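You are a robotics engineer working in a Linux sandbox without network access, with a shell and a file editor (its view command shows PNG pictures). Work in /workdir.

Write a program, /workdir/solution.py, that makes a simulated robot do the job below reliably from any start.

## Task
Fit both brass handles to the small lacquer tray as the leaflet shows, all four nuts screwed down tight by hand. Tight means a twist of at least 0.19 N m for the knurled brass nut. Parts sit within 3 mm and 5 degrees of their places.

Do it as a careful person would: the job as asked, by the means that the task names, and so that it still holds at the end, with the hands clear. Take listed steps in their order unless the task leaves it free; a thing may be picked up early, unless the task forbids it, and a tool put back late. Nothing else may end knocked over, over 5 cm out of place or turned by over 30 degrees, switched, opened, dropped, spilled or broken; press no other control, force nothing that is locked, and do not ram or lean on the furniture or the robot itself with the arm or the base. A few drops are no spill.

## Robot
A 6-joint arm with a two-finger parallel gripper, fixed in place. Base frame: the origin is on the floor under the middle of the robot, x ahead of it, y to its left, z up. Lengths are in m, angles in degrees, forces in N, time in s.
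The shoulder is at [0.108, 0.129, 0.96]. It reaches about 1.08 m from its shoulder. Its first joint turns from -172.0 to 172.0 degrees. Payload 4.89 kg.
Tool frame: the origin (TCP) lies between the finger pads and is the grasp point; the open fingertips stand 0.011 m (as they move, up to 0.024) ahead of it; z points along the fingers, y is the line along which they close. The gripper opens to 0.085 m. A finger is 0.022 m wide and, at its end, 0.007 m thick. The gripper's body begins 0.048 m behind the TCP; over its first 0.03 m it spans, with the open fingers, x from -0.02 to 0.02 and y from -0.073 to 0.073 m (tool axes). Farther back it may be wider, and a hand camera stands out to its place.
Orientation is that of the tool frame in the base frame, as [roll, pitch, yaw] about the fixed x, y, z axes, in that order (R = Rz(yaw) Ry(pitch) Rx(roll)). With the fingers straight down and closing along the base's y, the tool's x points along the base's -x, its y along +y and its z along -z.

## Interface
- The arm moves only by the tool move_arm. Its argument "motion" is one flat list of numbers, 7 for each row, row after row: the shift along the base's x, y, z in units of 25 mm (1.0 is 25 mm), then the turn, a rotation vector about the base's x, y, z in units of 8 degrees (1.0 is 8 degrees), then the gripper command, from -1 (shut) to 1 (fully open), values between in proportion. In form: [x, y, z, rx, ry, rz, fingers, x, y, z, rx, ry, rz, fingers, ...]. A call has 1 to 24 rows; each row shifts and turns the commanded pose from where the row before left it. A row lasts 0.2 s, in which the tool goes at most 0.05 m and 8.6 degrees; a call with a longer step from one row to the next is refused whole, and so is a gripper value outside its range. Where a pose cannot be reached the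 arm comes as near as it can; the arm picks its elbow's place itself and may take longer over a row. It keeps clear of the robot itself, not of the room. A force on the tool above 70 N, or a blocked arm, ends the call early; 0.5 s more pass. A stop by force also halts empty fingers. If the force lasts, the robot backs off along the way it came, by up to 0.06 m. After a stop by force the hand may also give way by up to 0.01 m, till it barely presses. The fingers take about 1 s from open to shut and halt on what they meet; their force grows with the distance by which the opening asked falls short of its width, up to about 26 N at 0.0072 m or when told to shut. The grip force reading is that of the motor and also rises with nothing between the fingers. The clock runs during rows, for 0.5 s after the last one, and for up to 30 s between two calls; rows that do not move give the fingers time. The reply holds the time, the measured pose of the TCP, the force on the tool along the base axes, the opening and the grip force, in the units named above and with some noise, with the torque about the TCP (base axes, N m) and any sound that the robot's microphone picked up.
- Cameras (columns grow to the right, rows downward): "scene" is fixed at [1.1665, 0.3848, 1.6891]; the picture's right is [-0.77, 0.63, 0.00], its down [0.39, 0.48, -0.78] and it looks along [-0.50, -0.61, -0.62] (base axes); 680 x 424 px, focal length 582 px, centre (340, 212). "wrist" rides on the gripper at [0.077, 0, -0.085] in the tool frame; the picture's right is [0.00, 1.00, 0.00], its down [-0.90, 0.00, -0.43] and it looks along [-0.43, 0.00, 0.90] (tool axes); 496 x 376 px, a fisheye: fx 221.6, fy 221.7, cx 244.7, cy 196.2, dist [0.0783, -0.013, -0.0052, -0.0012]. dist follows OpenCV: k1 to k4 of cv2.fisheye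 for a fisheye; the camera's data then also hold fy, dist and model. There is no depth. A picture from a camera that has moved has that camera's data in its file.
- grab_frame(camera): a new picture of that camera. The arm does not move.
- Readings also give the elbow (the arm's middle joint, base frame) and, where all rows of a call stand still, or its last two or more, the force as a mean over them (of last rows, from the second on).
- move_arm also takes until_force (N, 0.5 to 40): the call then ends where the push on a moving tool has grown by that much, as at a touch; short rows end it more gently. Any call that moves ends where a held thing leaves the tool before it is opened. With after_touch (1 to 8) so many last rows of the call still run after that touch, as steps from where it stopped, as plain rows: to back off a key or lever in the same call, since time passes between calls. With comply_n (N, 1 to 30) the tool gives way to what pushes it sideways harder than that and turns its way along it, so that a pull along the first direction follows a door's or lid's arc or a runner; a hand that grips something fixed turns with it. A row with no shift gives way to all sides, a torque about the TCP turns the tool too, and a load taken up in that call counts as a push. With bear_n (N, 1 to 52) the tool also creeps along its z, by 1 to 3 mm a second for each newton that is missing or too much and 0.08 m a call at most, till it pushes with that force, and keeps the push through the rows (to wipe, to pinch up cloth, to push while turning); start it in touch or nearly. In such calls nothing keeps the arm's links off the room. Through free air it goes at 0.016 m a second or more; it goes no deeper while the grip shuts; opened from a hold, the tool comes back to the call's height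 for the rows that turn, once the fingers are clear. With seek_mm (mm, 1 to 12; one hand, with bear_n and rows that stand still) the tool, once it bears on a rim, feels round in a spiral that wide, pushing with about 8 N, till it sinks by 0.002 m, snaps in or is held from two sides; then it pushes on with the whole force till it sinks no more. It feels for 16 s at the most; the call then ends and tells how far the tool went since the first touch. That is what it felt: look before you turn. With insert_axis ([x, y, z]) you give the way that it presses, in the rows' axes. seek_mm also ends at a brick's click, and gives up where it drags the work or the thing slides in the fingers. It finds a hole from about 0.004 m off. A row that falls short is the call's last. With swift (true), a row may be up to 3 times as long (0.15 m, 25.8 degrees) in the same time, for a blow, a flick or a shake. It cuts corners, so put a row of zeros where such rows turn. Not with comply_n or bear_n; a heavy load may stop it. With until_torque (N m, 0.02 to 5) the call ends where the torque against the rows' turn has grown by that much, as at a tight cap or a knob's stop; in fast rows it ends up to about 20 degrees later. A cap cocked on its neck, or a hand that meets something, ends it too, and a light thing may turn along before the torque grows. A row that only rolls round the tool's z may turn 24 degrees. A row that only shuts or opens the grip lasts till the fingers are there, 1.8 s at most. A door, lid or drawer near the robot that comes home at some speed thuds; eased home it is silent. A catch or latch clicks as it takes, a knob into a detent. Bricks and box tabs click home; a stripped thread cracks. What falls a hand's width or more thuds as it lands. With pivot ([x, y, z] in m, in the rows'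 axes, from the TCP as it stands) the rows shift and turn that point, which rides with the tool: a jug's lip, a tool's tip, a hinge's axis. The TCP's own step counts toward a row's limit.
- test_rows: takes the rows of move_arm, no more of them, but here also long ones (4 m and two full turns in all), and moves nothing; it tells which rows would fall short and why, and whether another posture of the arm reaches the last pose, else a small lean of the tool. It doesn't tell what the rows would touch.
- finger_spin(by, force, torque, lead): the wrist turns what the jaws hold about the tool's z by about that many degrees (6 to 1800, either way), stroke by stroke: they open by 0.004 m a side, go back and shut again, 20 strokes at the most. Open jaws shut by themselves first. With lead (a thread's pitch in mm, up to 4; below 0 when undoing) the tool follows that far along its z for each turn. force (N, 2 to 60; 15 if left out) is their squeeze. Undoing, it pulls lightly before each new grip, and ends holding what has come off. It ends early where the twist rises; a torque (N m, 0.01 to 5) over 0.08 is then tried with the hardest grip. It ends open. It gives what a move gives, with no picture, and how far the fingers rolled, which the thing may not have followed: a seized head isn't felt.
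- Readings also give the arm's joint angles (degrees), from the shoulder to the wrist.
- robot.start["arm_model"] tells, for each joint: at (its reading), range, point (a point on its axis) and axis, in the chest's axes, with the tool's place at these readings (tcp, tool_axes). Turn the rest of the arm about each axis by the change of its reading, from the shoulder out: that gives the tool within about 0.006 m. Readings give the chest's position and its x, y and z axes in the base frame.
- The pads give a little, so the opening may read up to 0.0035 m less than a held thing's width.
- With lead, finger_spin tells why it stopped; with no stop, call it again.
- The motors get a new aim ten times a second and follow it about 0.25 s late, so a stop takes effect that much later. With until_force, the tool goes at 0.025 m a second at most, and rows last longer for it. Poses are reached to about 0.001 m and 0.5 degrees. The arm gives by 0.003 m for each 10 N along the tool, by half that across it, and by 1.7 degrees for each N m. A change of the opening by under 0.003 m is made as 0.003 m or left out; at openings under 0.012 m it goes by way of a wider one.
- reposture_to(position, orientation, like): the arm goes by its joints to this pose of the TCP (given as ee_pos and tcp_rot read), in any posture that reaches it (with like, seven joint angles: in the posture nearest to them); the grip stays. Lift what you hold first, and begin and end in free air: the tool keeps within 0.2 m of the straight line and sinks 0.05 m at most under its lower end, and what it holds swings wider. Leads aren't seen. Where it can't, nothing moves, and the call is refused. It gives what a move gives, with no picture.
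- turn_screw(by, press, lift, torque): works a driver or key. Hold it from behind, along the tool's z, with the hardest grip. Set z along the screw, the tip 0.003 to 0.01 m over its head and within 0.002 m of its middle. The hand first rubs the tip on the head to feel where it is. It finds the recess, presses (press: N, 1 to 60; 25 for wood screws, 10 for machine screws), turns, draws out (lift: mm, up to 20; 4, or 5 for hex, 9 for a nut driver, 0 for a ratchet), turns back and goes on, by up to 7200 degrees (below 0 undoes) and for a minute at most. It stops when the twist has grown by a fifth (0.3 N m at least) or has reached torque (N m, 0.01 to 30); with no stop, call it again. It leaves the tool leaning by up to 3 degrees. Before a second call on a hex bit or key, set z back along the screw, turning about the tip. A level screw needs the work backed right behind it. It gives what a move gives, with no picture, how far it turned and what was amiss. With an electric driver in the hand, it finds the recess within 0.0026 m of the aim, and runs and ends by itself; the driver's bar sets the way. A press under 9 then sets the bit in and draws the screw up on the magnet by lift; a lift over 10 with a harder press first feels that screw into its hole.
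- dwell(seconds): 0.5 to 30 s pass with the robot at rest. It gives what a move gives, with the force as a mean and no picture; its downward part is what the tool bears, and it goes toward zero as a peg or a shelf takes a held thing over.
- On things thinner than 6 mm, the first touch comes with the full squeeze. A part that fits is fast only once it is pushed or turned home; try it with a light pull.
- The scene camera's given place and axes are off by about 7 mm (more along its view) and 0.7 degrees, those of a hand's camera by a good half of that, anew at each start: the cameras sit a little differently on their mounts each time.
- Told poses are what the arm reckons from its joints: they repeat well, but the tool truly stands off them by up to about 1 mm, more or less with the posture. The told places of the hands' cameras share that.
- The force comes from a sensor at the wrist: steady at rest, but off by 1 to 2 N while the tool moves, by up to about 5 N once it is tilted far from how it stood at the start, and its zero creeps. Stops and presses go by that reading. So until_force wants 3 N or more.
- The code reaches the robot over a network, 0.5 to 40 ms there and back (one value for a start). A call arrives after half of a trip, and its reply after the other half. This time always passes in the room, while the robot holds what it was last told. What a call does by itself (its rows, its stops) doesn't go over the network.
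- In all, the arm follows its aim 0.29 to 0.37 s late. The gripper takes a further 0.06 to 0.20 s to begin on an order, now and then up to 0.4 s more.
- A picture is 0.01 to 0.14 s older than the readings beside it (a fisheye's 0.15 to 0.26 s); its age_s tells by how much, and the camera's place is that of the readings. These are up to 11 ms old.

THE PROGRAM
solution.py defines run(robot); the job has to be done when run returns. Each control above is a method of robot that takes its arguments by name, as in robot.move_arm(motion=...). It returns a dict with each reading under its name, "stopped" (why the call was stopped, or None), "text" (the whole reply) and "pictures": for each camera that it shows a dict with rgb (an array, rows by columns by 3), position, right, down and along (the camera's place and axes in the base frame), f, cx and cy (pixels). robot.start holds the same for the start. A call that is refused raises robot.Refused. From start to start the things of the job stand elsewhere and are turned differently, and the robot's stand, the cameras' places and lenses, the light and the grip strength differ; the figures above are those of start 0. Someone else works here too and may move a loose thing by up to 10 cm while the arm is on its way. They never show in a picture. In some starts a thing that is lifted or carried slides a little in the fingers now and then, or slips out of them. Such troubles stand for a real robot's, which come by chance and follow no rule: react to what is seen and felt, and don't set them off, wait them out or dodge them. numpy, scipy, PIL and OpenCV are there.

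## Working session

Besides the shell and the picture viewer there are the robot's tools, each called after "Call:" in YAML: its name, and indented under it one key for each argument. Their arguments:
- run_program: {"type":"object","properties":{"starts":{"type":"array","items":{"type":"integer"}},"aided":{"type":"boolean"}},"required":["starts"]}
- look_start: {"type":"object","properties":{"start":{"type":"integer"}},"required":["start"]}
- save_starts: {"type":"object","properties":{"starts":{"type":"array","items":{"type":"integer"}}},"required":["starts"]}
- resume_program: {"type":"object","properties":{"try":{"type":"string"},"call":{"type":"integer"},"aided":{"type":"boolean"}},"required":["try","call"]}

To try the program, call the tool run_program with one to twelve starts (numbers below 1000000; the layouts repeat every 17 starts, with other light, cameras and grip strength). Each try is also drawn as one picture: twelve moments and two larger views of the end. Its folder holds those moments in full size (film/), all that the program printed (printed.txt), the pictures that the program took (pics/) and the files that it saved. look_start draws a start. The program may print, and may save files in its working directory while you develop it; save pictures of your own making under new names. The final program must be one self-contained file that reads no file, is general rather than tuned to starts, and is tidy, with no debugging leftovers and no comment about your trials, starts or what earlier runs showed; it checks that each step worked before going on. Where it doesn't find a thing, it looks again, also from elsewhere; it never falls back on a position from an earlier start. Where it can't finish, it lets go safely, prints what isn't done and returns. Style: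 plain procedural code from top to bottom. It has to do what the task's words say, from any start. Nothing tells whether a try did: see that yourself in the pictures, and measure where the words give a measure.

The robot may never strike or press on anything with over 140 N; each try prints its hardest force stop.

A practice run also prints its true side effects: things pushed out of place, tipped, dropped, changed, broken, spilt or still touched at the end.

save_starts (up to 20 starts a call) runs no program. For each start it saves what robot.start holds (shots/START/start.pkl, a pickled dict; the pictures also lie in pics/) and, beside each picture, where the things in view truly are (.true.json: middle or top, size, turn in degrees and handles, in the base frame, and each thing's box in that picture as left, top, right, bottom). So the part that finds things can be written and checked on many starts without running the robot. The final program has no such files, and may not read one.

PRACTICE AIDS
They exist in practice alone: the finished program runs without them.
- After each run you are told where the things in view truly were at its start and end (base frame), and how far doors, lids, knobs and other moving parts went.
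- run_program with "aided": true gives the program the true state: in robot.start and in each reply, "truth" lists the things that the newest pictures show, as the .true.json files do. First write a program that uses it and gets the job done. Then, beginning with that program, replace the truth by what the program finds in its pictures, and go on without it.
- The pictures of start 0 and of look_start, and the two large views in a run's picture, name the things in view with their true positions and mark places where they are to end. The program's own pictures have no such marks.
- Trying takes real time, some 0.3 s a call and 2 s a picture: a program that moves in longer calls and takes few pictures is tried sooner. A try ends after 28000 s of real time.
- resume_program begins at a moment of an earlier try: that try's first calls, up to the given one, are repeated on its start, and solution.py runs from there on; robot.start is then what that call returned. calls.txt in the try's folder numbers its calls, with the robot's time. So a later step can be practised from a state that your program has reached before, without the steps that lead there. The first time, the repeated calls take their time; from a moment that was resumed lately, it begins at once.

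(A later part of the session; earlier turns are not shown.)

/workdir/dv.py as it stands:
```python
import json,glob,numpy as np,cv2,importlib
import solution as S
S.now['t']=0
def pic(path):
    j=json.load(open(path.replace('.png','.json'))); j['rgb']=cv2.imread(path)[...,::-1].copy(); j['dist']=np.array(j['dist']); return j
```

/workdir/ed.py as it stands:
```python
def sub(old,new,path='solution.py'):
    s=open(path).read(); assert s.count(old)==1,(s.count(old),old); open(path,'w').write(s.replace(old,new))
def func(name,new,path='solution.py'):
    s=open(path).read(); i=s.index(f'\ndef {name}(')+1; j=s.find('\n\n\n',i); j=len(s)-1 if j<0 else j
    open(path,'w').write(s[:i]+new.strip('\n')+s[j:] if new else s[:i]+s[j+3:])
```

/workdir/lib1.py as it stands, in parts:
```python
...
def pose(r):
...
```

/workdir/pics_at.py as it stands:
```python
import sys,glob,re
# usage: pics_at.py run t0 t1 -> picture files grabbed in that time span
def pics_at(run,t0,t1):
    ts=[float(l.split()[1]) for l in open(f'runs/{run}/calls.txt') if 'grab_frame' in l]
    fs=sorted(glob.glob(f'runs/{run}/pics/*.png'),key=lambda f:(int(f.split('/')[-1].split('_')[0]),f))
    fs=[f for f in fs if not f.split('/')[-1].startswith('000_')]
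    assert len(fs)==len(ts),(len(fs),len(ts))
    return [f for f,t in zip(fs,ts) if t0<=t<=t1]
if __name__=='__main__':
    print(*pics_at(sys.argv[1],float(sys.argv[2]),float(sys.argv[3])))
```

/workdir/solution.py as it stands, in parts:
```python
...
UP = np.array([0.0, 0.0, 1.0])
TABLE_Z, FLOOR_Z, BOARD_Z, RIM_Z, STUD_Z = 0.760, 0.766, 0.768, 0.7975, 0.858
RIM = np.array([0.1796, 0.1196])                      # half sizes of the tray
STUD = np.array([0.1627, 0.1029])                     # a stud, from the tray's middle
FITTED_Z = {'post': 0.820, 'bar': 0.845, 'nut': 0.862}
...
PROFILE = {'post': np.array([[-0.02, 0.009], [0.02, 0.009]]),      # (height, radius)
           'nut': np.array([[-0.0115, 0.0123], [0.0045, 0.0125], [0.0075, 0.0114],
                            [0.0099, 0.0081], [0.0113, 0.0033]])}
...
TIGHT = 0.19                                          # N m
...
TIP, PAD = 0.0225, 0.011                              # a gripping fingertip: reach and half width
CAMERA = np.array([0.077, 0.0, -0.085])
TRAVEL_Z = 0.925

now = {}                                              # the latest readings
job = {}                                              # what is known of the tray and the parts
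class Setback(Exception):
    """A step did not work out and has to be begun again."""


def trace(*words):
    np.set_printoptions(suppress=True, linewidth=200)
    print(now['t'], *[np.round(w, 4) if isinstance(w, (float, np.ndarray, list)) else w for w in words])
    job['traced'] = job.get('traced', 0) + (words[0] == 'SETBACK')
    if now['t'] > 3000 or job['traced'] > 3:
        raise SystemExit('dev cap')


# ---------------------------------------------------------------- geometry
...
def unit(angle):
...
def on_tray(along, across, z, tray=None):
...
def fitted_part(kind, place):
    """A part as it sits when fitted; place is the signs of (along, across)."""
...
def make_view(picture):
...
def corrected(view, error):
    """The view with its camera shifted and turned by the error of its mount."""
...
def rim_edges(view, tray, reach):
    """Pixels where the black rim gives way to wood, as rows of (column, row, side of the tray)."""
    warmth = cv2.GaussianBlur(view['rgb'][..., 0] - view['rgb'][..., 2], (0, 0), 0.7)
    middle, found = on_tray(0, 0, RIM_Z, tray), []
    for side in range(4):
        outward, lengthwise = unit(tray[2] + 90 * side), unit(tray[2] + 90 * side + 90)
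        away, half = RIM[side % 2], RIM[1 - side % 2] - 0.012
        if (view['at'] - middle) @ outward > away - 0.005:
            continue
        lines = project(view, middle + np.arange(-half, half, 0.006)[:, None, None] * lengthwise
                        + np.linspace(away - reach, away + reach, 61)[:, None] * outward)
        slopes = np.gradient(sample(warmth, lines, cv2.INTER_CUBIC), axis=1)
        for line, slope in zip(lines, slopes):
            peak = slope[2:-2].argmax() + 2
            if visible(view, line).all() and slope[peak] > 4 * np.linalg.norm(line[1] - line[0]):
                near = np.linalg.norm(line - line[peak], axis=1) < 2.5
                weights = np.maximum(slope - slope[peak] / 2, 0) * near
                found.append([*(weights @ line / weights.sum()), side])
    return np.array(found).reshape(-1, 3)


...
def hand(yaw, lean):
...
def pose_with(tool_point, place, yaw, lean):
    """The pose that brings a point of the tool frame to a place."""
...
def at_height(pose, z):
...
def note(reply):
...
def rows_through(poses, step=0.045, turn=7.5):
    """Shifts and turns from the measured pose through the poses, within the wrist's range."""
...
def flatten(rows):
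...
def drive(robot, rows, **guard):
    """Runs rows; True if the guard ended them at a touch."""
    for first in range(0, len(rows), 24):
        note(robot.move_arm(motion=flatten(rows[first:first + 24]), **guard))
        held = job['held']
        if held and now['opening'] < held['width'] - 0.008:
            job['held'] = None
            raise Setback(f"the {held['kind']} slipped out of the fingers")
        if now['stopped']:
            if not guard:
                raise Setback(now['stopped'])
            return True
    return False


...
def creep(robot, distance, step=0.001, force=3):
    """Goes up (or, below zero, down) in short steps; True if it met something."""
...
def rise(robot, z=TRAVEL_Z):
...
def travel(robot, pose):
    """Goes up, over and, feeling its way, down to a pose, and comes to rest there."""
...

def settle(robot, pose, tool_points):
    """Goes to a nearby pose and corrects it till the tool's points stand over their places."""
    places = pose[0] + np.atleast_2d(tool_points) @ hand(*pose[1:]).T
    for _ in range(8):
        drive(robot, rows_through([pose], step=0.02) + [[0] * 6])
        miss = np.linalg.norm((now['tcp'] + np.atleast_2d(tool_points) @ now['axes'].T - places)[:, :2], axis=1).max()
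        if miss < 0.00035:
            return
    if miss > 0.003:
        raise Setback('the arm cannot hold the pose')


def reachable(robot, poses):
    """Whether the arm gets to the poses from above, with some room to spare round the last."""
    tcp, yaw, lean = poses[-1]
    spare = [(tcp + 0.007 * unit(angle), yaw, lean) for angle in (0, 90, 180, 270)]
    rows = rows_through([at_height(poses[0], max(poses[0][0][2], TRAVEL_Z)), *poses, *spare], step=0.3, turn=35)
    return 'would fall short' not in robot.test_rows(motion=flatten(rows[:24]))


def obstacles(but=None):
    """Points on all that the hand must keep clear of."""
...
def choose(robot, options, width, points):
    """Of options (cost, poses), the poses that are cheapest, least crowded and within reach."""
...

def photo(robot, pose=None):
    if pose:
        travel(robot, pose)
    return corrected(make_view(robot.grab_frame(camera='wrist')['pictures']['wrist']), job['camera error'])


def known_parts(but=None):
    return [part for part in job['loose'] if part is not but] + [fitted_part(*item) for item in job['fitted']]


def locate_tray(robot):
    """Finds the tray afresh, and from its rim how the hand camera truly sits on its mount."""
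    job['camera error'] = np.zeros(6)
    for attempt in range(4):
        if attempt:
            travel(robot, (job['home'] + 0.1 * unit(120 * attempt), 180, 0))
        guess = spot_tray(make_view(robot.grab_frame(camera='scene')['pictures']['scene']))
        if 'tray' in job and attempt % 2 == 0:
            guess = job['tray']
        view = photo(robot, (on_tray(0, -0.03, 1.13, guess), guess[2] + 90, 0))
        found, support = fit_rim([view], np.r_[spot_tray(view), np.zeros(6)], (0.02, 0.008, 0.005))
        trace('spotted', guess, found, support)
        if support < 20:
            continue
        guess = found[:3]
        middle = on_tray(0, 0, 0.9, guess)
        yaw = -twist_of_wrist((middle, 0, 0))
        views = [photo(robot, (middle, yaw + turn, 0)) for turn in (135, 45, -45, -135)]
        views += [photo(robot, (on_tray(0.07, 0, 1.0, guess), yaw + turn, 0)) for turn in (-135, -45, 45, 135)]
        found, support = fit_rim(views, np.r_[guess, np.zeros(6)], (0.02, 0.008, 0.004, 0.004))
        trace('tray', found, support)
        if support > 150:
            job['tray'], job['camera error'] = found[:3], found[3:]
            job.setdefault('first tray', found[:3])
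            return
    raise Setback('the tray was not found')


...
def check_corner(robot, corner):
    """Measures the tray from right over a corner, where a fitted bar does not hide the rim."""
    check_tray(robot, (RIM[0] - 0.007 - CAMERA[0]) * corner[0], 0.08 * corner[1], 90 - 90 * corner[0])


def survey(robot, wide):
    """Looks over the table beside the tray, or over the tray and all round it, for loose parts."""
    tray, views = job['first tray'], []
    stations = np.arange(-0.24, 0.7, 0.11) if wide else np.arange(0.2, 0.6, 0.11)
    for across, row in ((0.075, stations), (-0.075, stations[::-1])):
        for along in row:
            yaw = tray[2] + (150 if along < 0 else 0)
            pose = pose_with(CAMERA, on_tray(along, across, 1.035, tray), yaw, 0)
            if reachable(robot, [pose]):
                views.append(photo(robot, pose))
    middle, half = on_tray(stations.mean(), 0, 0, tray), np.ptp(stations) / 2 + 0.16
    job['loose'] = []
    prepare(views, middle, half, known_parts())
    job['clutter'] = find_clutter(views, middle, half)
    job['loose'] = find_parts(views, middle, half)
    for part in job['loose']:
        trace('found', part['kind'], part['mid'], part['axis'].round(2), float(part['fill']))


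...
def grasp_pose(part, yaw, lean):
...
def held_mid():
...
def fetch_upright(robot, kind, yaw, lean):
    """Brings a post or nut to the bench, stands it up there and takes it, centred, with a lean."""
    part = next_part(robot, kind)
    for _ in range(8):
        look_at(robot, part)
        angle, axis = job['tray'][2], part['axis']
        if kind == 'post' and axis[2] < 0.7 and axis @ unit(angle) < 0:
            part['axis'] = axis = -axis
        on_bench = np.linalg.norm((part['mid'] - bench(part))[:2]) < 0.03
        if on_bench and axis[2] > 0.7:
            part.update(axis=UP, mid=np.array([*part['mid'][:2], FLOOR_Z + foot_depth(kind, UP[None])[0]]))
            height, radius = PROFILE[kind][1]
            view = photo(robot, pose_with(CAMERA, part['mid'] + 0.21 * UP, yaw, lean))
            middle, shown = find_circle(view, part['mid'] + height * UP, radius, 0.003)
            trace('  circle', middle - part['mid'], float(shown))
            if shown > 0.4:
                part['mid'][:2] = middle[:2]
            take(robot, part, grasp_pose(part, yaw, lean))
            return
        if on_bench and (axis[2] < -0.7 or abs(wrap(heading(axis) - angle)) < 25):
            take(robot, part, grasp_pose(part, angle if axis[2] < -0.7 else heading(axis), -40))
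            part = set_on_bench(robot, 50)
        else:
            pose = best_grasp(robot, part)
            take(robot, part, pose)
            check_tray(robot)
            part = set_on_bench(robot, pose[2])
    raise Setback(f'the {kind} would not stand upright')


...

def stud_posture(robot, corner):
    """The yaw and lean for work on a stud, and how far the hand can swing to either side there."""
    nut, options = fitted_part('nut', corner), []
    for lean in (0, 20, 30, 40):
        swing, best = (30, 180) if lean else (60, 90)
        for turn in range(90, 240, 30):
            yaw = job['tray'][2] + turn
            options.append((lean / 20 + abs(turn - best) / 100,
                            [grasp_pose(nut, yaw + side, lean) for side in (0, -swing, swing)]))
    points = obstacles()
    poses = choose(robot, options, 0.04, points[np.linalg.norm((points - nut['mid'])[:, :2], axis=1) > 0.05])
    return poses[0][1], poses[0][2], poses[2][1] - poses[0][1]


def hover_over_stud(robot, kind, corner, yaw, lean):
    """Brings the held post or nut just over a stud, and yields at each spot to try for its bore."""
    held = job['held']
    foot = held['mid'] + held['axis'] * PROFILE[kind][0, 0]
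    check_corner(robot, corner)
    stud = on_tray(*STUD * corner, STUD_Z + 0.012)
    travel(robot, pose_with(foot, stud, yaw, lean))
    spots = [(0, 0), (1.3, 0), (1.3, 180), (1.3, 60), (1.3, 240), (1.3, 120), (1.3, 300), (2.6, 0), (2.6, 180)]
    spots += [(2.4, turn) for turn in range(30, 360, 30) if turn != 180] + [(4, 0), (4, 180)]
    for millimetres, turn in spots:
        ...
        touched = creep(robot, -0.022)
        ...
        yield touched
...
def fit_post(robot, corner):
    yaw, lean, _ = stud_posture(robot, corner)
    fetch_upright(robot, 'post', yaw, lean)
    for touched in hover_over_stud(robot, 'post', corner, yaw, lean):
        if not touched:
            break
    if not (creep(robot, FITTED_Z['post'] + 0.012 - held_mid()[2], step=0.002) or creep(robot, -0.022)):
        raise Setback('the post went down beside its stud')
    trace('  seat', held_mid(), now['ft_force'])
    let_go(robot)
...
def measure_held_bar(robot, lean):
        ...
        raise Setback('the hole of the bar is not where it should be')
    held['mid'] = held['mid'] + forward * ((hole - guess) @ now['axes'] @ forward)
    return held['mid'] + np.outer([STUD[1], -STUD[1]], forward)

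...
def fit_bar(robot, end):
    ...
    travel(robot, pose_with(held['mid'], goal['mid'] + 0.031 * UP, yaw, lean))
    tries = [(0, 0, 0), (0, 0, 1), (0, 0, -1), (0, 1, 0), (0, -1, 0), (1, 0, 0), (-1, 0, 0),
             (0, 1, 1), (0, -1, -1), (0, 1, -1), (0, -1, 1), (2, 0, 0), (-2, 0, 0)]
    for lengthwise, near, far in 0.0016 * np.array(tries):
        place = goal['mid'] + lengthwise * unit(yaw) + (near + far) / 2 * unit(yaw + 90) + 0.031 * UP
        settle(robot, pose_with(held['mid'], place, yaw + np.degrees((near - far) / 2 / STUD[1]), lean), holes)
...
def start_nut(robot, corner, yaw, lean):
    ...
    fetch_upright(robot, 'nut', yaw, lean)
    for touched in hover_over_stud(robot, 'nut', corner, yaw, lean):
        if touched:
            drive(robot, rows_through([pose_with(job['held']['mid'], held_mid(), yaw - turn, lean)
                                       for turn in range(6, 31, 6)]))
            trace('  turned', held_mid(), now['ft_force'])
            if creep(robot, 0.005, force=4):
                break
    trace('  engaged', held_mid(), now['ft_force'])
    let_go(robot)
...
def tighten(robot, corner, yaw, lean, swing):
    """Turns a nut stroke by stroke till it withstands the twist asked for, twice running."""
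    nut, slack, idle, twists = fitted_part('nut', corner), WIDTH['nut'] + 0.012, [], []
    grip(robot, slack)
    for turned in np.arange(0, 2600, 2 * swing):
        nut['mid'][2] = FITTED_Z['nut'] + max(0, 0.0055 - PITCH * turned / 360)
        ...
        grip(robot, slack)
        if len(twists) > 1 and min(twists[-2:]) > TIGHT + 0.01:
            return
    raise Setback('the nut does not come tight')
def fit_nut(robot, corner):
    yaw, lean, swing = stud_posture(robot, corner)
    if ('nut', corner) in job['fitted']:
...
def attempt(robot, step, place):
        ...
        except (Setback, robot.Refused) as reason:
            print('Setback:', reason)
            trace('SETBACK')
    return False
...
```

View /workdir/m0.png

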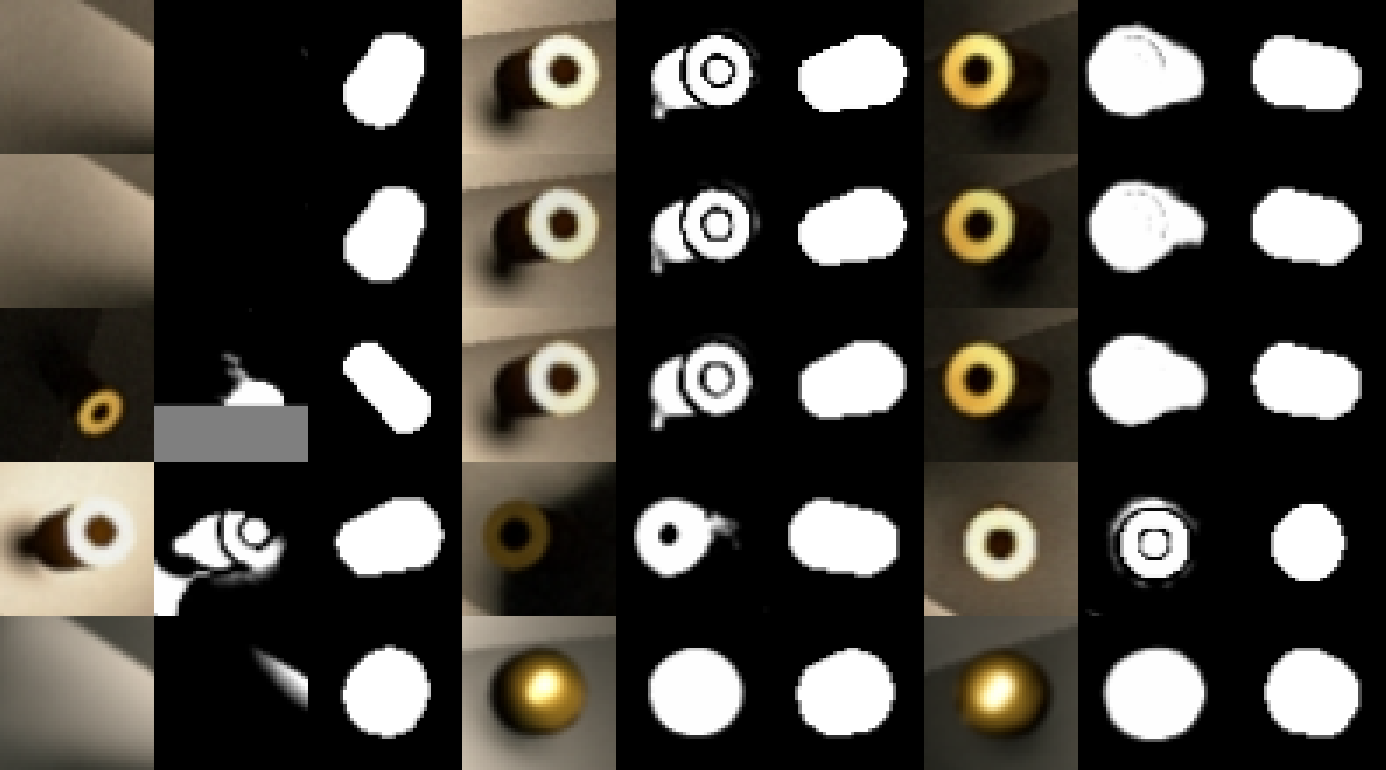

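```bash
cd /workdir && sed -i 's/t+.05/t+.15/' looks.py && sed -i 's/g,sc=S.spot_tray(S.make_view(L\[0\]\[.pic.\]))/g=S.spot_tray(S.make_view(L[0]["pic"])); sc=0/' t6.py && python t6.py 2>&1 | cut -c1-400; grep -n "def report" -A16 v3.py
```

```text
0.0
017_start1 [-15.   6.] 5 0 258 [-0.  0.] [0.  0.3 0.1] [ 0.08 -0.    0.01] 2.2
     p2.0/3/.65/.00 p1.9/5/.35/.00 p1.6/1/.57/.00 p2.4/3/.36/.00 b0/1.39 b2/1.42 n0.7/8/.54/.00 n0.8/0/.70/.00 n0.7/16(23)/.62/.00 n0.7/6/.65/.00 rej [] 613 8.1
017_start12 [1. 3.] -2 0 287 [-0. -0.] [-0.   0.2  0.1] [ 0.06 -0.01  0.01] 1.7
     p0.8/1/.55/.00 p1.8/1/.55/.00 p3.0/0/.53/.00 p2.6/0/.65/.00 b1/1.46 b1/1.44 n1.3/7(22)/.66/.00 n1.8/16(25)/.74/.00 n1.1/2/.82/.00 n1.1/2/.79/.00 rej [] 731 5.7
018_start0 [4. 2.] 1 0 298 [0. 0.] [-0.1  0.3  0.1] [ 0.06 -0.    0.01] 1.9
     p1.3/0/.64/.00 p0.8/88(90)/.43/.00 p0.9/2/.58/.00 p1.2/1/.57/.00 b0/1.38 b2/1.37 n1.3/11(23)/.61/.00 n1.0/2/.76/.00 n0.5/12(24)/.70/.00 n0.8/9/.78/.00 rej [] 524 7.2
018_start2 [-5.  5.] 1 0 290 [0. 0.] [-0. -0. -0.] [-0.01 -0.    0.01] 1.9
     p0.7/0/.37/.00 p0.9/1/.61/.00 p1.3/1/.68/.00 p1.5/1/.64/.00 b1/1.39 b1/1.43 n1.3/2/.75/.00 n0.7/3/.84/.00 n0.5/3/.87/.00 n1.9/156(153)/.57/.00 rej [] 406 6.3
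018_start9 [5. 2.] 1 0 302 [0. 0.] [-0.   0.2  0. ] [ 0.05 -0.    0.03] 1.9
     p1.4/90(90)/.37/.00 p0.4/2/.37/.00 p0.5/2/.35/.00 p3.3/1/.63/.00 b1/1.25 b1/1.36 n0.4/6/.77/.00 n0.7/6/.78/.00 n0.7/2/.74/.00 n0.8/7/.70/.00 rej [] 622 6.5
018_start10 [4. 5.] 1 0 267 [-0.  0.] [0.1 0.3 0.1] [ 0.08 -0.03  0.04] 1.8
     p1.5/1/.73/.00 p3.4/1/.57/.00 p1.4/5/.64/.00 p2.1/2/.38/.00 b1/1.40 b1/1.45 n0.4/3/.74/.00 n2.2/168(153)/.71/.00 n1.4/1/.74/.00 n1.9/174(180)/.77/.00 rej [] 414 5.7
018_start14 [-2.  6.] 1 0 292 [0. 0.] [0.  0.2 0.1] [ 0.04 -0.01  0.02] 2.2
     p1.5/1/.63/.00 p1.0/0/.68/.00 p1.8/90(90)/.47/.00 p0.8/0/.74/.00 b0/1.46 b0/1.44 n1.6/33(25)/.66/.00 n1.4/1/.87/.00 n1.3/3/.83/.00 n1.0/82(86)/.73/.00 rej [] 520 6.8
018_start15 [-3. -5.] 2 0 257 [0. 0.] [-0.1  0.3  0.1] [0.06 0.   0.02] 1.8
     p1.3/3/.59/.00 p0.7/90(90)/.37/.00 p0.9/1/.59/.00 p1.0/0/.54/.00 b0/1.39 b0/1.43 n2.2/2/.69/.00 n1.6/3/.81/.00 n1.3/2/.79/.00 n0.7/24(23)/.68/.00 rej [] 447 6.3
117:def report(parts,rej,T,verbose=False):
118-    T=[t for t in T if t['name'] in('brass post','knurled brass nut','brass handle bar')]; used=set(); s=''
119-    for t in T:
120-        d=[np.linalg.norm(p['mid']-t['centre']) for p in parts]; k=int(np.argmin(d)); p=parts[k]
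121-        if d[k]>.012 or p['kind'] not in t['name']: s+=f" MISS {t['name']} {t['centre']} {p['kind']} {d[k]:.3f};"; continue
122-        used.add(k); tilt=np.degrees(np.arccos(p['axis'][2]))
123-        if p['kind']=='post': tilt=min(tilt,180-tilt)
124-        if p['kind']=='bar': s+=f" b{d[k]*1000:.0f}/{p['score']:.2f}"
125-        else: s+=f" {p['kind'][0]}{d[k]*1000:.1f}/{tilt:.0f}"+(f"({t['tilt']})" if t['tilt'] else '')+f"/{p['fill']:.2f}/{p['ratio']:.2f}".replace('0.','.')
126-    for k,p in enumerate(parts):
127-        if k not in used: s+=f" EXTRA {p['kind']} {p['mid'].round(3)} {p.get('fill',p['score']):.2f};"
128-    return s+' rej '+str([round(float(p['fill']),2) for p in rej])
```

```bash
cd /workdir && cp solution.py main.py && cat >> solution.py <<'E'


def run(robot):
    note(robot.start)
    job.update(home=now['tcp'], column=np.array(robot.start['arm_model']['point'][0][:2]), width=0.045,
               held=None, loose=[], fitted=[], tried=[], blocked=[], clutter=np.empty((0, 3)))
    job['tray'] = job['first tray'] = np.array([0.1672, -0.4362, 5.19])
    yaw = 95.19
    travel(robot, (on_tray(0, 0, TRAVEL_Z), yaw, 0))
    for z in (0.925, 0.88, 0.85, 0.826):
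        for d in (-0.01, 0, 0.005, 0.01, 0.02):
            rows = rows_through([(on_tray(-STUD[0] - d, -STUD[1], z), yaw, 0)], step=0.3, turn=35)
            print(z, d, robot.test_rows(motion=flatten(rows))[:330 if (z, d) in ((.826, .02), (.925, -.01)) else 110])
    for z in (0.925, 0.88, 0.85, 0.826):
        p = on_tray(-STUD[0], -STUD[1], z)
        drive(robot, rows_through([(p, yaw, 0)], step=0.02))
        print(z, np.round(now['tcp'] - p, 4), now['tcp_rot'], now['joint angles'], now['stopped'], now['text'][:200])
    rise(robot)
    travel(robot, (on_tray(-0.09, 0, TRAVEL_Z), yaw, 0))
    p = on_tray(-0.23, 0, TRAVEL_Z)
    t = now['t']
    rows = rows_through([(p, yaw, 45)])
    print(len(rows), robot.test_rows(motion=flatten(rows))[:400])
    drive(robot, rows + [[0] * 6] * 2)
    print(now['t'] - t, np.round(now['tcp'] - p, 4), now['tcp_rot'], now['stopped'], now['text'], now.keys())
    print(robot.grab_frame(camera='wrist').keys())
E
```

```text
(no output)
```

Call:
run_program:
  starts: [31]
  aided: true

```text
start 31: the program crashed; ended at 4 s after 2 calls; force stops 0; side effects: none; picture: runs/023_start31/film.png
truly, at the start (base frame, m): small lacquer tray middle [0.167, -0.436, 0.809], turned -175.0 degrees; brass post middle [0.582, -0.368, 0.788], turned 175.0 degrees; brass post middle [0.569, -0.415, 0.788], turned -155.0 degrees; brass post middle [0.671, -0.342, 0.768], turned 91.0 degrees; brass post middle [0.563, -0.519, 0.788], turned 0.0 degrees; brass handle bar middle [0.505, -0.432, 0.783], turned 180.0 degrees; brass handle bar middle [0.451, -0.432, 0.783], turned 180.0 degrees; knurled brass nut middle [0.574, -0.303, 0.776], turned 0.0 degrees; knurled brass nut middle [0.618, -0.403, 0.78], turned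 0.0 degrees; knurled brass nut middle [0.582, -0.481, 0.78], turned -111.0 degrees; knurled brass nut middle [0.667, -0.514, 0.773], turned -110.0 degrees; handle parts board middle [0.535, -0.432, 0.77], turned -180.0 degrees; television remote middle [0.53, -0.669, 0.772], turned 90.0 degrees; tray leaflet middle [0.114, -0.704, 0.893], turned -178.0 degrees
truly, at the end (base frame, m): small lacquer tray middle [0.167, -0.436, 0.809], turned -175.0 degrees; brass post middle [0.582, -0.368, 0.788], turned 175.0 degrees; brass post middle [0.569, -0.415, 0.788], turned -155.0 degrees; brass post middle [0.671, -0.342, 0.768], turned 91.0 degrees; brass post middle [0.563, -0.519, 0.788], turned 0.0 degrees; brass handle bar middle [0.505, -0.432, 0.783], turned 180.0 degrees; brass handle bar middle [0.451, -0.432, 0.783], turned 180.0 degrees; knurled brass nut middle [0.574, -0.303, 0.776], turned 0.0 degrees; knurled brass nut middle [0.618, -0.403, 0.78], turned 0.0 degrees; knurled brass nut middle [0.582, -0.481, 0.78], turned -111.0 degrees; knurled brass nut middle [0.667, -0.514, 0.773], turned -110.0 degrees; tray leaflet middle [0.114, -0.704, 0.893], turned -178.0 degrees; handle parts board middle [0.535, -0.432, 0.77], turned -180.0 degrees; remote power key middle [0.522, -0.6, 0.784], slid to -0.0 (shut 0.0, open 0.002); right table drawer middle [-0.15, -0.46, 0.65], slid to 0.0 (shut 0.0, open 0.33); remote louder key middle [0.52, -0.634, 0.784], slid to -0.0 (shut 0.0, open 0.002)
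truly, parts that move: right table drawer slides from 0 (shut) to 330 (open) mm: 0 at the start, 0 to 0 on the way, 0 at the end; remote power key slides from 0 (shut) to 2 (open) mm: -0 at the start, -0 to -0 on the way, -0 at the end; remote louder key slides from 0 (shut) to 2 (open) mm: -0 at the start, -0 to -0 on the way, -0 at the end
Traceback (most recent call last):
  File "solution.py", line 1100, in run
    print(z, d, robot.test_rows(motion=flatten(rows))[:330 if (z, d) in ((.826, .02), (.925, -.01)) else 110])
                ~~~~~~~~~~~~~~~~~~~~~~~~~~~~~~~~~~~~~^^^^^^^^^^^^^^^^^^^^^^^^^^^^^^^^^^^^^^^^^^^^^^^^^^^^^^^^
KeyError: slice(None, 330, None)
```

```bash
cd /workdir && cp main.py solution.py; head -22 runs/023_start31/printed.txt | cut -c1-400
```

```text
Traceback (most recent call last):
  File "solution.py", line 1100, in run
    print(z, d, robot.test_rows(motion=flatten(rows))[:330 if (z, d) in ((.826, .02), (.925, -.01)) else 110])
                ~~~~~~~~~~~~~~~~~~~~~~~~~~~~~~~~~~~~~^^^^^^^^^^^^^^^^^^^^^^^^^^^^^^^^^^^^^^^^^^^^^^^^^^^^^^^^
KeyError: slice(None, 330, None)
```

```bash
cd /workdir && cp runs/023_start31/solution.py solution.py && python - <<'E'
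from ed import *
sub("robot.test_rows(motion=flatten(rows))[:330 if (z, d) in ((.826, .02), (.925, -.01)) else 110]","str(robot.test_rows(motion=flatten(rows)))[:600 if (z, d) in ((.826, .02), (.925, -.01)) else 130]")
sub("robot.test_rows(motion=flatten(rows))[:400]","str(robot.test_rows(motion=flatten(rows)))[:500], type(robot.test_rows(motion=flatten(rows)))")
E
grep -n "test_rows" runs/019_start12/solution.py
```

```text
29:    r=robot.test_rows(motion=[float(x) for q in rows[:24] for x in q])
45:    print(robot.test_rows(motion=[float(x) for x in [*((c-.3*u+.9*Z-NOW['p'])/.025),0,0,0,1]]))
```

Call:
run_program:
  starts: [31]
  aided: true

```text
start 31: the program ran to its end; ended at 15 s after 31 calls; force stops 0; side effects: none; picture: runs/024_start31/film.png
truly, at the start (base frame, m): small lacquer tray middle [0.167, -0.436, 0.809], turned -175.0 degrees; brass post middle [0.582, -0.368, 0.788], turned 175.0 degrees; brass post middle [0.569, -0.415, 0.788], turned -155.0 degrees; brass post middle [0.671, -0.342, 0.768], turned 91.0 degrees; brass post middle [0.563, -0.519, 0.788], turned 0.0 degrees; brass handle bar middle [0.505, -0.432, 0.783], turned 180.0 degrees; brass handle bar middle [0.451, -0.432, 0.783], turned 180.0 degrees; knurled brass nut middle [0.574, -0.303, 0.776], turned 0.0 degrees; knurled brass nut middle [0.618, -0.403, 0.78], turned 0.0 degrees; knurled brass nut middle [0.582, -0.481, 0.78], turned -111.0 degrees; knurled brass nut middle [0.667, -0.514, 0.773], turned -110.0 degrees; handle parts board middle [0.535, -0.432, 0.77], turned -180.0 degrees; television remote middle [0.53, -0.669, 0.772], turned 90.0 degrees; tray leaflet middle [0.114, -0.704, 0.893], turned -178.0 degrees
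truly, at the end (base frame, m): small lacquer tray middle [0.167, -0.436, 0.809], turned -175.0 degrees; brass post middle [0.582, -0.368, 0.788], turned 175.0 degrees; brass post middle [0.569, -0.415, 0.788], turned -155.0 degrees; brass post middle [0.671, -0.342, 0.768], turned 91.0 degrees; brass post middle [0.563, -0.519, 0.788], turned 0.0 degrees; brass handle bar middle [0.505, -0.432, 0.783], turned 180.0 degrees; brass handle bar middle [0.451, -0.432, 0.783], turned 180.0 degrees; knurled brass nut middle [0.574, -0.303, 0.776], turned 0.0 degrees; knurled brass nut middle [0.618, -0.403, 0.78], turned 0.0 degrees; knurled brass nut middle [0.582, -0.481, 0.78], turned -111.0 degrees; knurled brass nut middle [0.667, -0.514, 0.773], turned -110.0 degrees; tray leaflet middle [0.114, -0.704, 0.893], turned -178.0 degrees; teaspoon middle [-0.19, -0.64, 0.767], turned 80.0 degrees; right table drawer middle [-0.15, -0.46, 0.65], slid to 0.0 (shut 0.0, open 0.33); mug middle [-0.31, -0.65, 0.807], turned 150.0 degrees
truly, parts that move: right table drawer slides from 0 (shut) to 330 (open) mm: 0 at the start, 0 to 0 on the way, 0 at the end
ing: 0.0452
grasp_force: 0.0
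joint angles: [-108.6, 14.4, 0.0, 107
0.88 [ 0.0002 -0.0001  0.0004] [179.9, 0.1, 95.3] [-108.7, 17.9, 0.0, 110.3, 128.2, 89.8, -24.0] None t: 8.2
ee_pos: [0.0147, -0.5535, 0.8804]
tcp_rot: [179.9, 0.1, 95.3]
ft_force: [0.4, 0.1, 0.5]
ft_torque: [-0.01, 0.06, -0.01]
opening: 0.0452
grasp_force: 0.0
joint angles: [-108.7, 17.9, 0.0, 110.3,
0.85 [ 0.0005 -0.0002  0.001 ] [179.9, 0.2, 95.3] [-108.7, 20.6, 0.0, 111.9, 132.6, 89.8, -24.0] None t: 9.2
ee_pos: [0.015, -0.5536, 0.851]
tcp_rot: [179.9, 0.2, 95.3]
ft_force: [0.4, -0.2, 0.2]
ft_torque: [0.03, 0.07, 0.0]
opening: 0.0452
grasp_force: 0.1
joint angles: [-108.7, 20.6, 0.0, 111.9, 132
0.826 [ 0.0005 -0.0001  0.025 ] [179.9, 0.2, 95.3] [-108.7, 20.6, 0.0, 111.9, 132.7, 89.8, -24.0] None t: 10.1
ee_pos: [0.015, -0.5535, 0.851]
tcp_rot: [179.9, 0.2, 95.3]
ft_force: [0.5, -0.1, 0.4]
ft_torque: [0.02, 0.08, 0.0]
opening: 0.0452
grasp_force: 0.1
joint angles: [-108.7, 20.6, 0.0, 111.9, 13
6 {'stopped': None, 'text': "would fall short: row 4, 5, 6 (row 4: the arm would meet the robot's body; short by 0.004 m and 1.0 degrees; no clear posture reaches the last pose from here; it does with the tool turned by [-1.0, 11.0, 11.0] degrees about the base axes)", 'would fall short': "row 4, 5, 6 (row 4: the arm would meet the robot's body; short by 0.004 m and 1.0 degrees; no clear posture reaches the last pose from here; it does with the tool turned by [-1.0, 11.0, 11.0] degrees about the b <class 'dict'>
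1.5 [ 0.05    0.005  -0.0001] [179.8, -28.7, 95.0] None t: 14.5
ee_pos: [-0.0119, -0.452, 0.9249]
tcp_rot: [179.8, -28.7, 95.0]
ft_force: [-0.1, 0.4, 0.0]
ft_torque: [-0.07, 0.03, -0.03]
opening: 0.0452
grasp_force: 0.1
joint angles: [-109.8, 16.5, 0.0, 101.8, 91.8, 101.5, -22.1]
elbow: [0.0262, -0.116, 1.3681]
out of reach, approached as far as the arm can: row 4 (row 4: the arm would meet the robot's body; short by 0.004 m and 1.0 degrees)
joints allow a turn about the tool's z of: [190.0, -150.0]
chest position: [-0.0, 0.0001, 0.96]
chest axes: [[1.0, -0.0001, 0.0], [0.0001, 1.0, 0.0], [0.0, 0.0, 1.0]] dict_keys(['stopped', 'text', 't', 'ee_pos', 'tcp_rot', 'ft_force', 'ft_torque', 'opening', 'grasp_force', 'joint angles', 'elbow', 'chest position', 'chest axes', 'truth', 'pictures', 'arm_model', 'tcp', 'axes', 'pose', 'mean force', "joints allow a turn about the tool's z of", 'out of reach, approached as far as the arm can'])
dict_keys(['stopped', 'text', 'taken', 'truth', 'pictures'])
```

```bash
cd /workdir && cp main.py solution.py; head -14 runs/024_start31/printed.txt | cut -c1-600
```

```text
0.925 -0.01 {'stopped': None, 'text': 'every row is in reach', 'every row is in reach': '', 'truth': [{'name': 'small lacquer tray', 'centre': [0.167, -0.436, 0.809], 'size': [0.36, 0.24, 0.098], 'yaw': -175.0, 'tilt': 0, 'foot_top_z': [0.76, 0.858]}, {'name': 'brass post', 'centre': [0.582, -0.368, 0.788], 'size': [0.018, 0.018, 0.04], 'yaw': 175.0, 'tilt': 0, 'foot_top_z': [0.768, 0.808]}, {'name': 'brass post', 'centre': [0.569, -0.415, 0.788], 'size': [0.018, 0.018, 0.04], 'yaw': -155.0, 'tilt': 0, 'foot_top_z': [0.768, 0.808]}, {'name': 'brass post', 'centre': [0.671, -0.342, 0.768], 'siz
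0.925 0 {'stopped': None, 'text': 'every row is in reach', 'every row is in reach': '', 'truth': [{'name': 'small lacquer tray', 'centre':
0.925 0.005 {'stopped': None, 'text': 'every row is in reach', 'every row is in reach': '', 'truth': [{'name': 'small lacquer tray', 'centre':
0.925 0.01 {'stopped': None, 'text': 'every row is in reach', 'every row is in reach': '', 'truth': [{'name': 'small lacquer tray', 'centre':
0.925 0.02 {'stopped': None, 'text': 'every row is in reach', 'every row is in reach': '', 'truth': [{'name': 'small lacquer tray', 'centre':
0.88 -0.01 {'stopped': None, 'text': 'every row is in reach', 'every row is in reach': '', 'truth': [{'name': 'small lacquer tray', 'centre':
0.88 0 {'stopped': None, 'text': 'every row is in reach', 'every row is in reach': '', 'truth': [{'name': 'small lacquer tray', 'centre':
0.88 0.005 {'stopped': None, 'text': 'every row is in reach', 'every row is in reach': '', 'truth': [{'name': 'small lacquer tray', 'centre':
0.88 0.01 {'stopped': None, 'text': 'every row is in reach', 'every row is in reach': '', 'truth': [{'name': 'small lacquer tray', 'centre':
0.88 0.02 {'stopped': None, 'text': "would fall short: row 1 (row 1: the arm would meet the robot's body; short by 0.012 m and 0.0 degrees; 
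0.85 -0.01 {'stopped': None, 'text': 'every row is in reach', 'every row is in reach': '', 'truth': [{'name': 'small lacquer tray', 'centre':
0.85 0 {'stopped': None, 'text': 'every row is in reach', 'every row is in reach': '', 'truth': [{'name': 'small lacquer tray', 'centre':
0.85 0.005 {'stopped': None, 'text': "would fall short: row 1 (row 1: the arm would meet the robot's body; short by 0.007 m and 0.0 degrees; 
0.85 0.01 {'stopped': None, 'text': "would fall short: row 1 (row 1: the arm would meet the robot's body; short by 0.013 m and 0.0 degrees; 
```

```bash
cd /workdir && cmp main.py solution.py && rm main.py && cat > e1.py <<'E'
from ed import *
func('trace','''
def trace(*words):
    np.set_printoptions(suppress=True, linewidth=200)
    with open('trace.txt', 'a') as file:
        print(now['t'], *[np.round(w, 4) if isinstance(w, (float, np.ndarray, list)) else w for w in words], file=file)
    if now['t'] > 4000:
        raise SystemExit('dev cap')
''')
sub('''    """A step did not work out and has to be begun again."""
''','''    """A step did not work out and has to be begun again."""


class OutOfReach(Setback):
    """The arm stopped short of a pose."""
''')
sub("""            raise Setback(f"the {held['kind']} slipped out of the fingers")
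""","""            raise Setback(f"the {held['kind']} slipped out of the fingers")
        if 'out of reach' in now['text']:
            raise OutOfReach('the arm does not get there')
""")
func('travel','''
def detour(pose):
    """A way to a pose on which the hand turns where the arm has room for it."""
    room = np.array([*job['room'][:2], pose[0][2]])
    return [(room, *now['pose'][1:]), (room, *pose[1:]), pose]


def travel(robot, pose):
    """Goes up, over and, feeling its way, down to a pose, and comes to rest there."""
    rise(robot)
    over = at_height(pose, max(pose[0][2], TRAVEL_Z))
    try:
        drive(robot, rows_through([over]) + [[0] * 6] * 2)
    except OutOfReach:
        trace('  detour')
        drive(robot, rows_through(detour(over)) + [[0] * 6] * 2)
    if pose[0][2] < TRAVEL_Z - 0.001 and drive(robot, rows_through([pose], step=0.005) + [[0] * 6] * 2, until_force=6):
        job['blocked'].append(pose)
        raise Setback('the hand met something on its way down')
''')
func('settle','''
def settle(robot, pose, tool_points):
    """Goes to a nearby pose and corrects it till the tool's points stand over their places."""
    places = pose[0] + np.atleast_2d(tool_points) @ hand(*pose[1:]).T
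    for tolerance in np.geomspace(0.0003, 0.001, 16):
        drive(robot, rows_through([pose], step=0.02) + [[0] * 6])
        misses = (now['tcp'] + np.atleast_2d(tool_points) @ now['axes'].T - places)[:, :2]
        if np.linalg.norm(misses, axis=1).max() < tolerance:
            return
    raise Setback('the arm cannot hold the pose')
''')
func('reachable','''
def reachable(robot, poses):
    """Whether the arm gets to the poses from above, with some room to spare round each."""
    way = detour(at_height(poses[0], max(poses[0][0][2], TRAVEL_Z)))
    way += [(tcp + 0.008 * unit(angle) - 0.004 * UP, yaw, lean) for tcp, yaw, lean in poses for angle in (0, 90, 180, 270)]
    return 'would fall short' not in robot.test_rows(motion=flatten(rows_through(way, step=1, turn=90)[:24]))['text']
''')
func('photo','''
def photo(robot, pose=None):
    """A view from the hand camera at a pose, or as near to it as the arm comes."""
    try:
        if pose:
            travel(robot, pose)
    except OutOfReach:
        note(robot.dwell(seconds=0.5))
    return corrected(make_view(robot.grab_frame(camera='wrist')['pictures']['wrist']), job['camera error'])
''')
sub("""            job.setdefault('first tray', found[:3])
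""","""            job['camera'] = (corrected(views[-1], found[3:])['at'] - now['tcp']) @ now['axes']
            job.setdefault('first tray', found[:3])
            job['room'] = on_tray(0.15, 0, 0, job['first tray'])
""")
sub("(RIM[0] - 0.007 - CAMERA[0])","(RIM[0] - 0.007 - job['camera'][0])")
sub("> away - 0.005:","> away - 0.002:")
sub("pose_with(CAMERA, on_tray(along, across, 1.035, tray), yaw, 0)","pose_with(job['camera'], on_tray(along, across, 1.035, tray), yaw, 0)")
sub("pose_with(CAMERA, part['mid'] + 0.21 * UP, yaw, lean)","pose_with(job['camera'], part['mid'] + 0.21 * UP, yaw, lean)")
sub("CAMERA = np.array([0.077, 0.0, -0.085])\n","")
sub("job.update(home=now['tcp'],","job.update(home=now['tcp'], room=now['tcp'],")
func('stud_posture','''
def stud_posture(robot, kind, corner):
    """The yaw and lean for work on a stud, and how far the hand can swing to either side there."""
    part, options = fitted_part(kind, corner), []
    for lean in (0, 20, 30, 40):
        swing, best = (30, 180) if lean else (60, 90)
        for turn in range(90, 240, 30):
            sides = (0, -swing, swing) if kind == 'nut' else (0,)
            options.append((lean / 20 + abs(turn - best) / 100,
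                            [grasp_pose(part, job['tray'][2] + turn + side, lean) for side in sides]))
    points = obstacles()
    poses = choose(robot, options, 0.04, points[np.linalg.norm((points - part['mid'])[:, :2], axis=1) > 0.05])
    return poses[0][1], poses[0][2], poses[-1][1] - poses[0][1]
''')
sub("yaw, lean, _ = stud_posture(robot, corner)","yaw, lean, _ = stud_posture(robot, 'post', corner)")
sub("yaw, lean, swing = stud_posture(robot, corner)","yaw, lean, swing = stud_posture(robot, 'nut', corner)")
func('hover_over_stud','''
def taps_on_stud(robot, corner, yaw, lean):
    """Lowers the held post or nut onto a stud at spot after spot; yields how far it got past the top."""
    held = job['held']
    foot = held['mid'] + held['axis'] * PROFILE[held['kind']][0, 0]
    check_corner(robot, corner)
    stud = on_tray(*STUD * corner, STUD_Z + 0.012)
    travel(robot, pose_with(foot, stud, yaw, lean))
    spots = [(0, 0)] + [(1.3, turn) for turn in (0, 180, 60, 240, 120, 300)]
    spots += [(2.5, turn) for turn in range(0, 360, 30)]
    for millimetres, turn in spots:
        settle(robot, pose_with(foot, stud + millimetres / 1000 * unit(yaw + turn), yaw, lean), foot)
        touched = creep(robot, STUD_Z - 0.01 - stud[2])
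        height = (now['tcp'] + now['axes'] @ foot)[2]
        trace('  tap', millimetres, turn, touched, height, now['ft_force'])
        yield STUD_Z - height
        stud[2] = max(height, STUD_Z) + 0.005
        drive(robot, rows_through([at_height(now['pose'], pose_with(foot, stud, yaw, lean)[0][2])]))
    raise Setback(f"the {held['kind']} did not find its stud")
''')
sub("""    for touched in hover_over_stud(robot, 'post', corner, yaw, lean):
        if not touched:
            break
    if not (creep(robot, FITTED_Z['post'] + 0.012 - held_mid()[2], step=0.002) or creep(robot, -0.022)):
        raise Setback('the post went down beside its stud')
""","""    for depth in taps_on_stud(robot, corner, yaw, lean):
        if depth > 0.004:
            break
    for _ in range(3):                                # rubbing on the stud may stop it early
        if not creep(robot, FITTED_Z['post'] - 0.008 - held_mid()[2], step=0.0015):
            raise Setback('the post went down beside its stud')
        if held_mid()[2] < FITTED_Z['post'] + 0.004:
            break
""")
sub("""    for touched in hover_over_stud(robot, 'nut', corner, yaw, lean):
        if touched:
            drive(robot, rows_through([pose_with(job['held']['mid'], held_mid(), yaw - turn, lean)
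                                       for turn in range(6, 31, 6)]))
            trace('  turned', held_mid(), now['ft_force'])
            if creep(robot, 0.005, force=4):
                break
""","""    for _ in taps_on_stud(robot, corner, yaw, lean):
        drive(robot, rows_through([pose_with(job['held']['mid'], held_mid(), yaw - turn, lean) for turn in range(6, 31, 6)]))
        trace('  turned', held_mid(), now['ft_force'])
        if creep(robot, 0.005, force=4):
            break
""")
sub("""    held['mid'] = held['mid'] + forward * ((hole - guess) @ now['axes'] @ forward)
""","""    held['mid'] = held['mid'] + (hole - guess) @ now['axes']
""")
sub("""    tries = [(0, 0, 0), (0, 0, 1), (0, 0, -1), (0, 1, 0), (0, -1, 0), (1, 0, 0), (-1, 0, 0),
             (0, 1, 1), (0, -1, -1), (0, 1, -1), (0, -1, 1), (2, 0, 0), (-2, 0, 0)]
    for lengthwise, near, far in 0.0016 * np.array(tries):
""","""    tries = [(0, 0, 0), (1, 0, 0), (-1, 0, 0), (0, 1, 1), (0, -1, -1), (0, 0, 1), (0, 0, -1), (2, 0, 0), (-2, 0, 0),
             (1, 1, 1), (1, -1, -1), (-1, 1, 1), (-1, -1, -1), (0, 1, -1), (0, -1, 1)]
    for lengthwise, near, far in 0.0013 * np.array(tries):
""")
sub("""        if len(twists) > 1 and min(twists[-2:]) > TIGHT + 0.01:
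""","""        if len(twists) > 2 and min(twists[-3:]) > TIGHT * 0.7 and np.mean(twists[-3:]) > TIGHT + 0.01:
""")
sub("withstands the twist asked for, twice running.","withstands the twist asked for over three strokes.")
sub("for turned in np.arange(0, 2600, 2 * swing):","for turned in np.arange(0, 3000, 2 * swing):")
sub("""            print('Setback:', reason)
            trace('SETBACK')""","""            print('Setback:', reason)
            trace('SETBACK', reason)""")
E
python e1.py && python -c "import solution" && grep -n "CAMERA\|hover_over" solution.py; grep -n "def fit_bar" -A42 solution.py
```

```text
967:def fit_bar(robot, end):
968-    goal = fitted_part('bar', end)
969-    options = [(lean, [grasp_pose(goal, job['tray'][2] + 90, lean)]) for lean in (0, 20, 30, 35, 40, 45)]
970-    lean = choose(robot, options, OPEN, [UP * 9])[0][2]
971-    bar = next_part(robot, 'bar')
972-    look_at(robot, bar)
973-    options = [(abs(wrap(yaw - job['tray'][2] - 90)) / 100, [grasp_pose(bar, yaw, lean)])
974-               for yaw in heading(bar['axis']) + np.array([0, 180])]
975-    take(robot, bar, choose(robot, options, 0.032, obstacles(bar))[0])
976-    check_tray(robot, 0.09 * end[0], 0)
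977-    held, goal, yaw = job['held'], fitted_part('bar', end), job['tray'][2] + 90
978-    travel(robot, at_height(pose_with(held['mid'], goal['mid'], yaw, lean), TRAVEL_Z))
979-    holes = measure_held_bar(robot, lean)
980-    travel(robot, pose_with(held['mid'], goal['mid'] + 0.031 * UP, yaw, lean))
981-    tries = [(0, 0, 0), (1, 0, 0), (-1, 0, 0), (0, 1, 1), (0, -1, -1), (0, 0, 1), (0, 0, -1), (2, 0, 0), (-2, 0, 0),
982-             (1, 1, 1), (1, -1, -1), (-1, 1, 1), (-1, -1, -1), (0, 1, -1), (0, -1, 1)]
983-    for lengthwise, near, far in 0.0013 * np.array(tries):
984-        place = goal['mid'] + lengthwise * unit(yaw) + (near + far) / 2 * unit(yaw + 90) + 0.031 * UP
985-        settle(robot, pose_with(held['mid'], place, yaw + np.degrees((near - far) / 2 / STUD[1]), lean), holes)
986-        touched = creep(robot, -0.04)
987-        trace('  bar', lengthwise, near, far, touched, held_mid(), now['ft_force'], now['ft_torque'])
988-        if touched and held_mid()[2] < FITTED_Z['bar'] + 0.005:
989-            break
990-        drive(robot, rows_through([at_height(now['pose'], now['tcp'][2] + place[2] - held_mid()[2])], step=0.01))
991-    else:
992-        raise Setback('the bar did not go over its studs')
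993-    let_go(robot)
994-    height = feel_top(robot, goal, yaw, lean) - 0.005
995-    trace('  bar height', height)
996-    if abs(height - FITTED_Z['bar']) > 0.0045:
997-        goal['mid'][2] = height
998-        rise(robot)
999-        take(robot, goal, grasp_pose(goal, yaw, lean))
1000-        job['held']['from'] = held['from']
1001-        raise Setback('the bar does not lie on its posts')
1002-    job['fitted'].append(('bar', end))
1003-
1004-
1005-def start_nut(robot, corner, yaw, lean):
1006-    """Sets a nut on a stud and turns it a little, till the thread holds it against a light pull."""
1007-    fetch_upright(robot, 'nut', yaw, lean)
1008-    for _ in taps_on_stud(robot, corner, yaw, lean):
1009-        drive(robot, rows_through([pose_with(job['held']['mid'], held_mid(), yaw - turn, lean) for turn in range(6, 31, 6)]))
```

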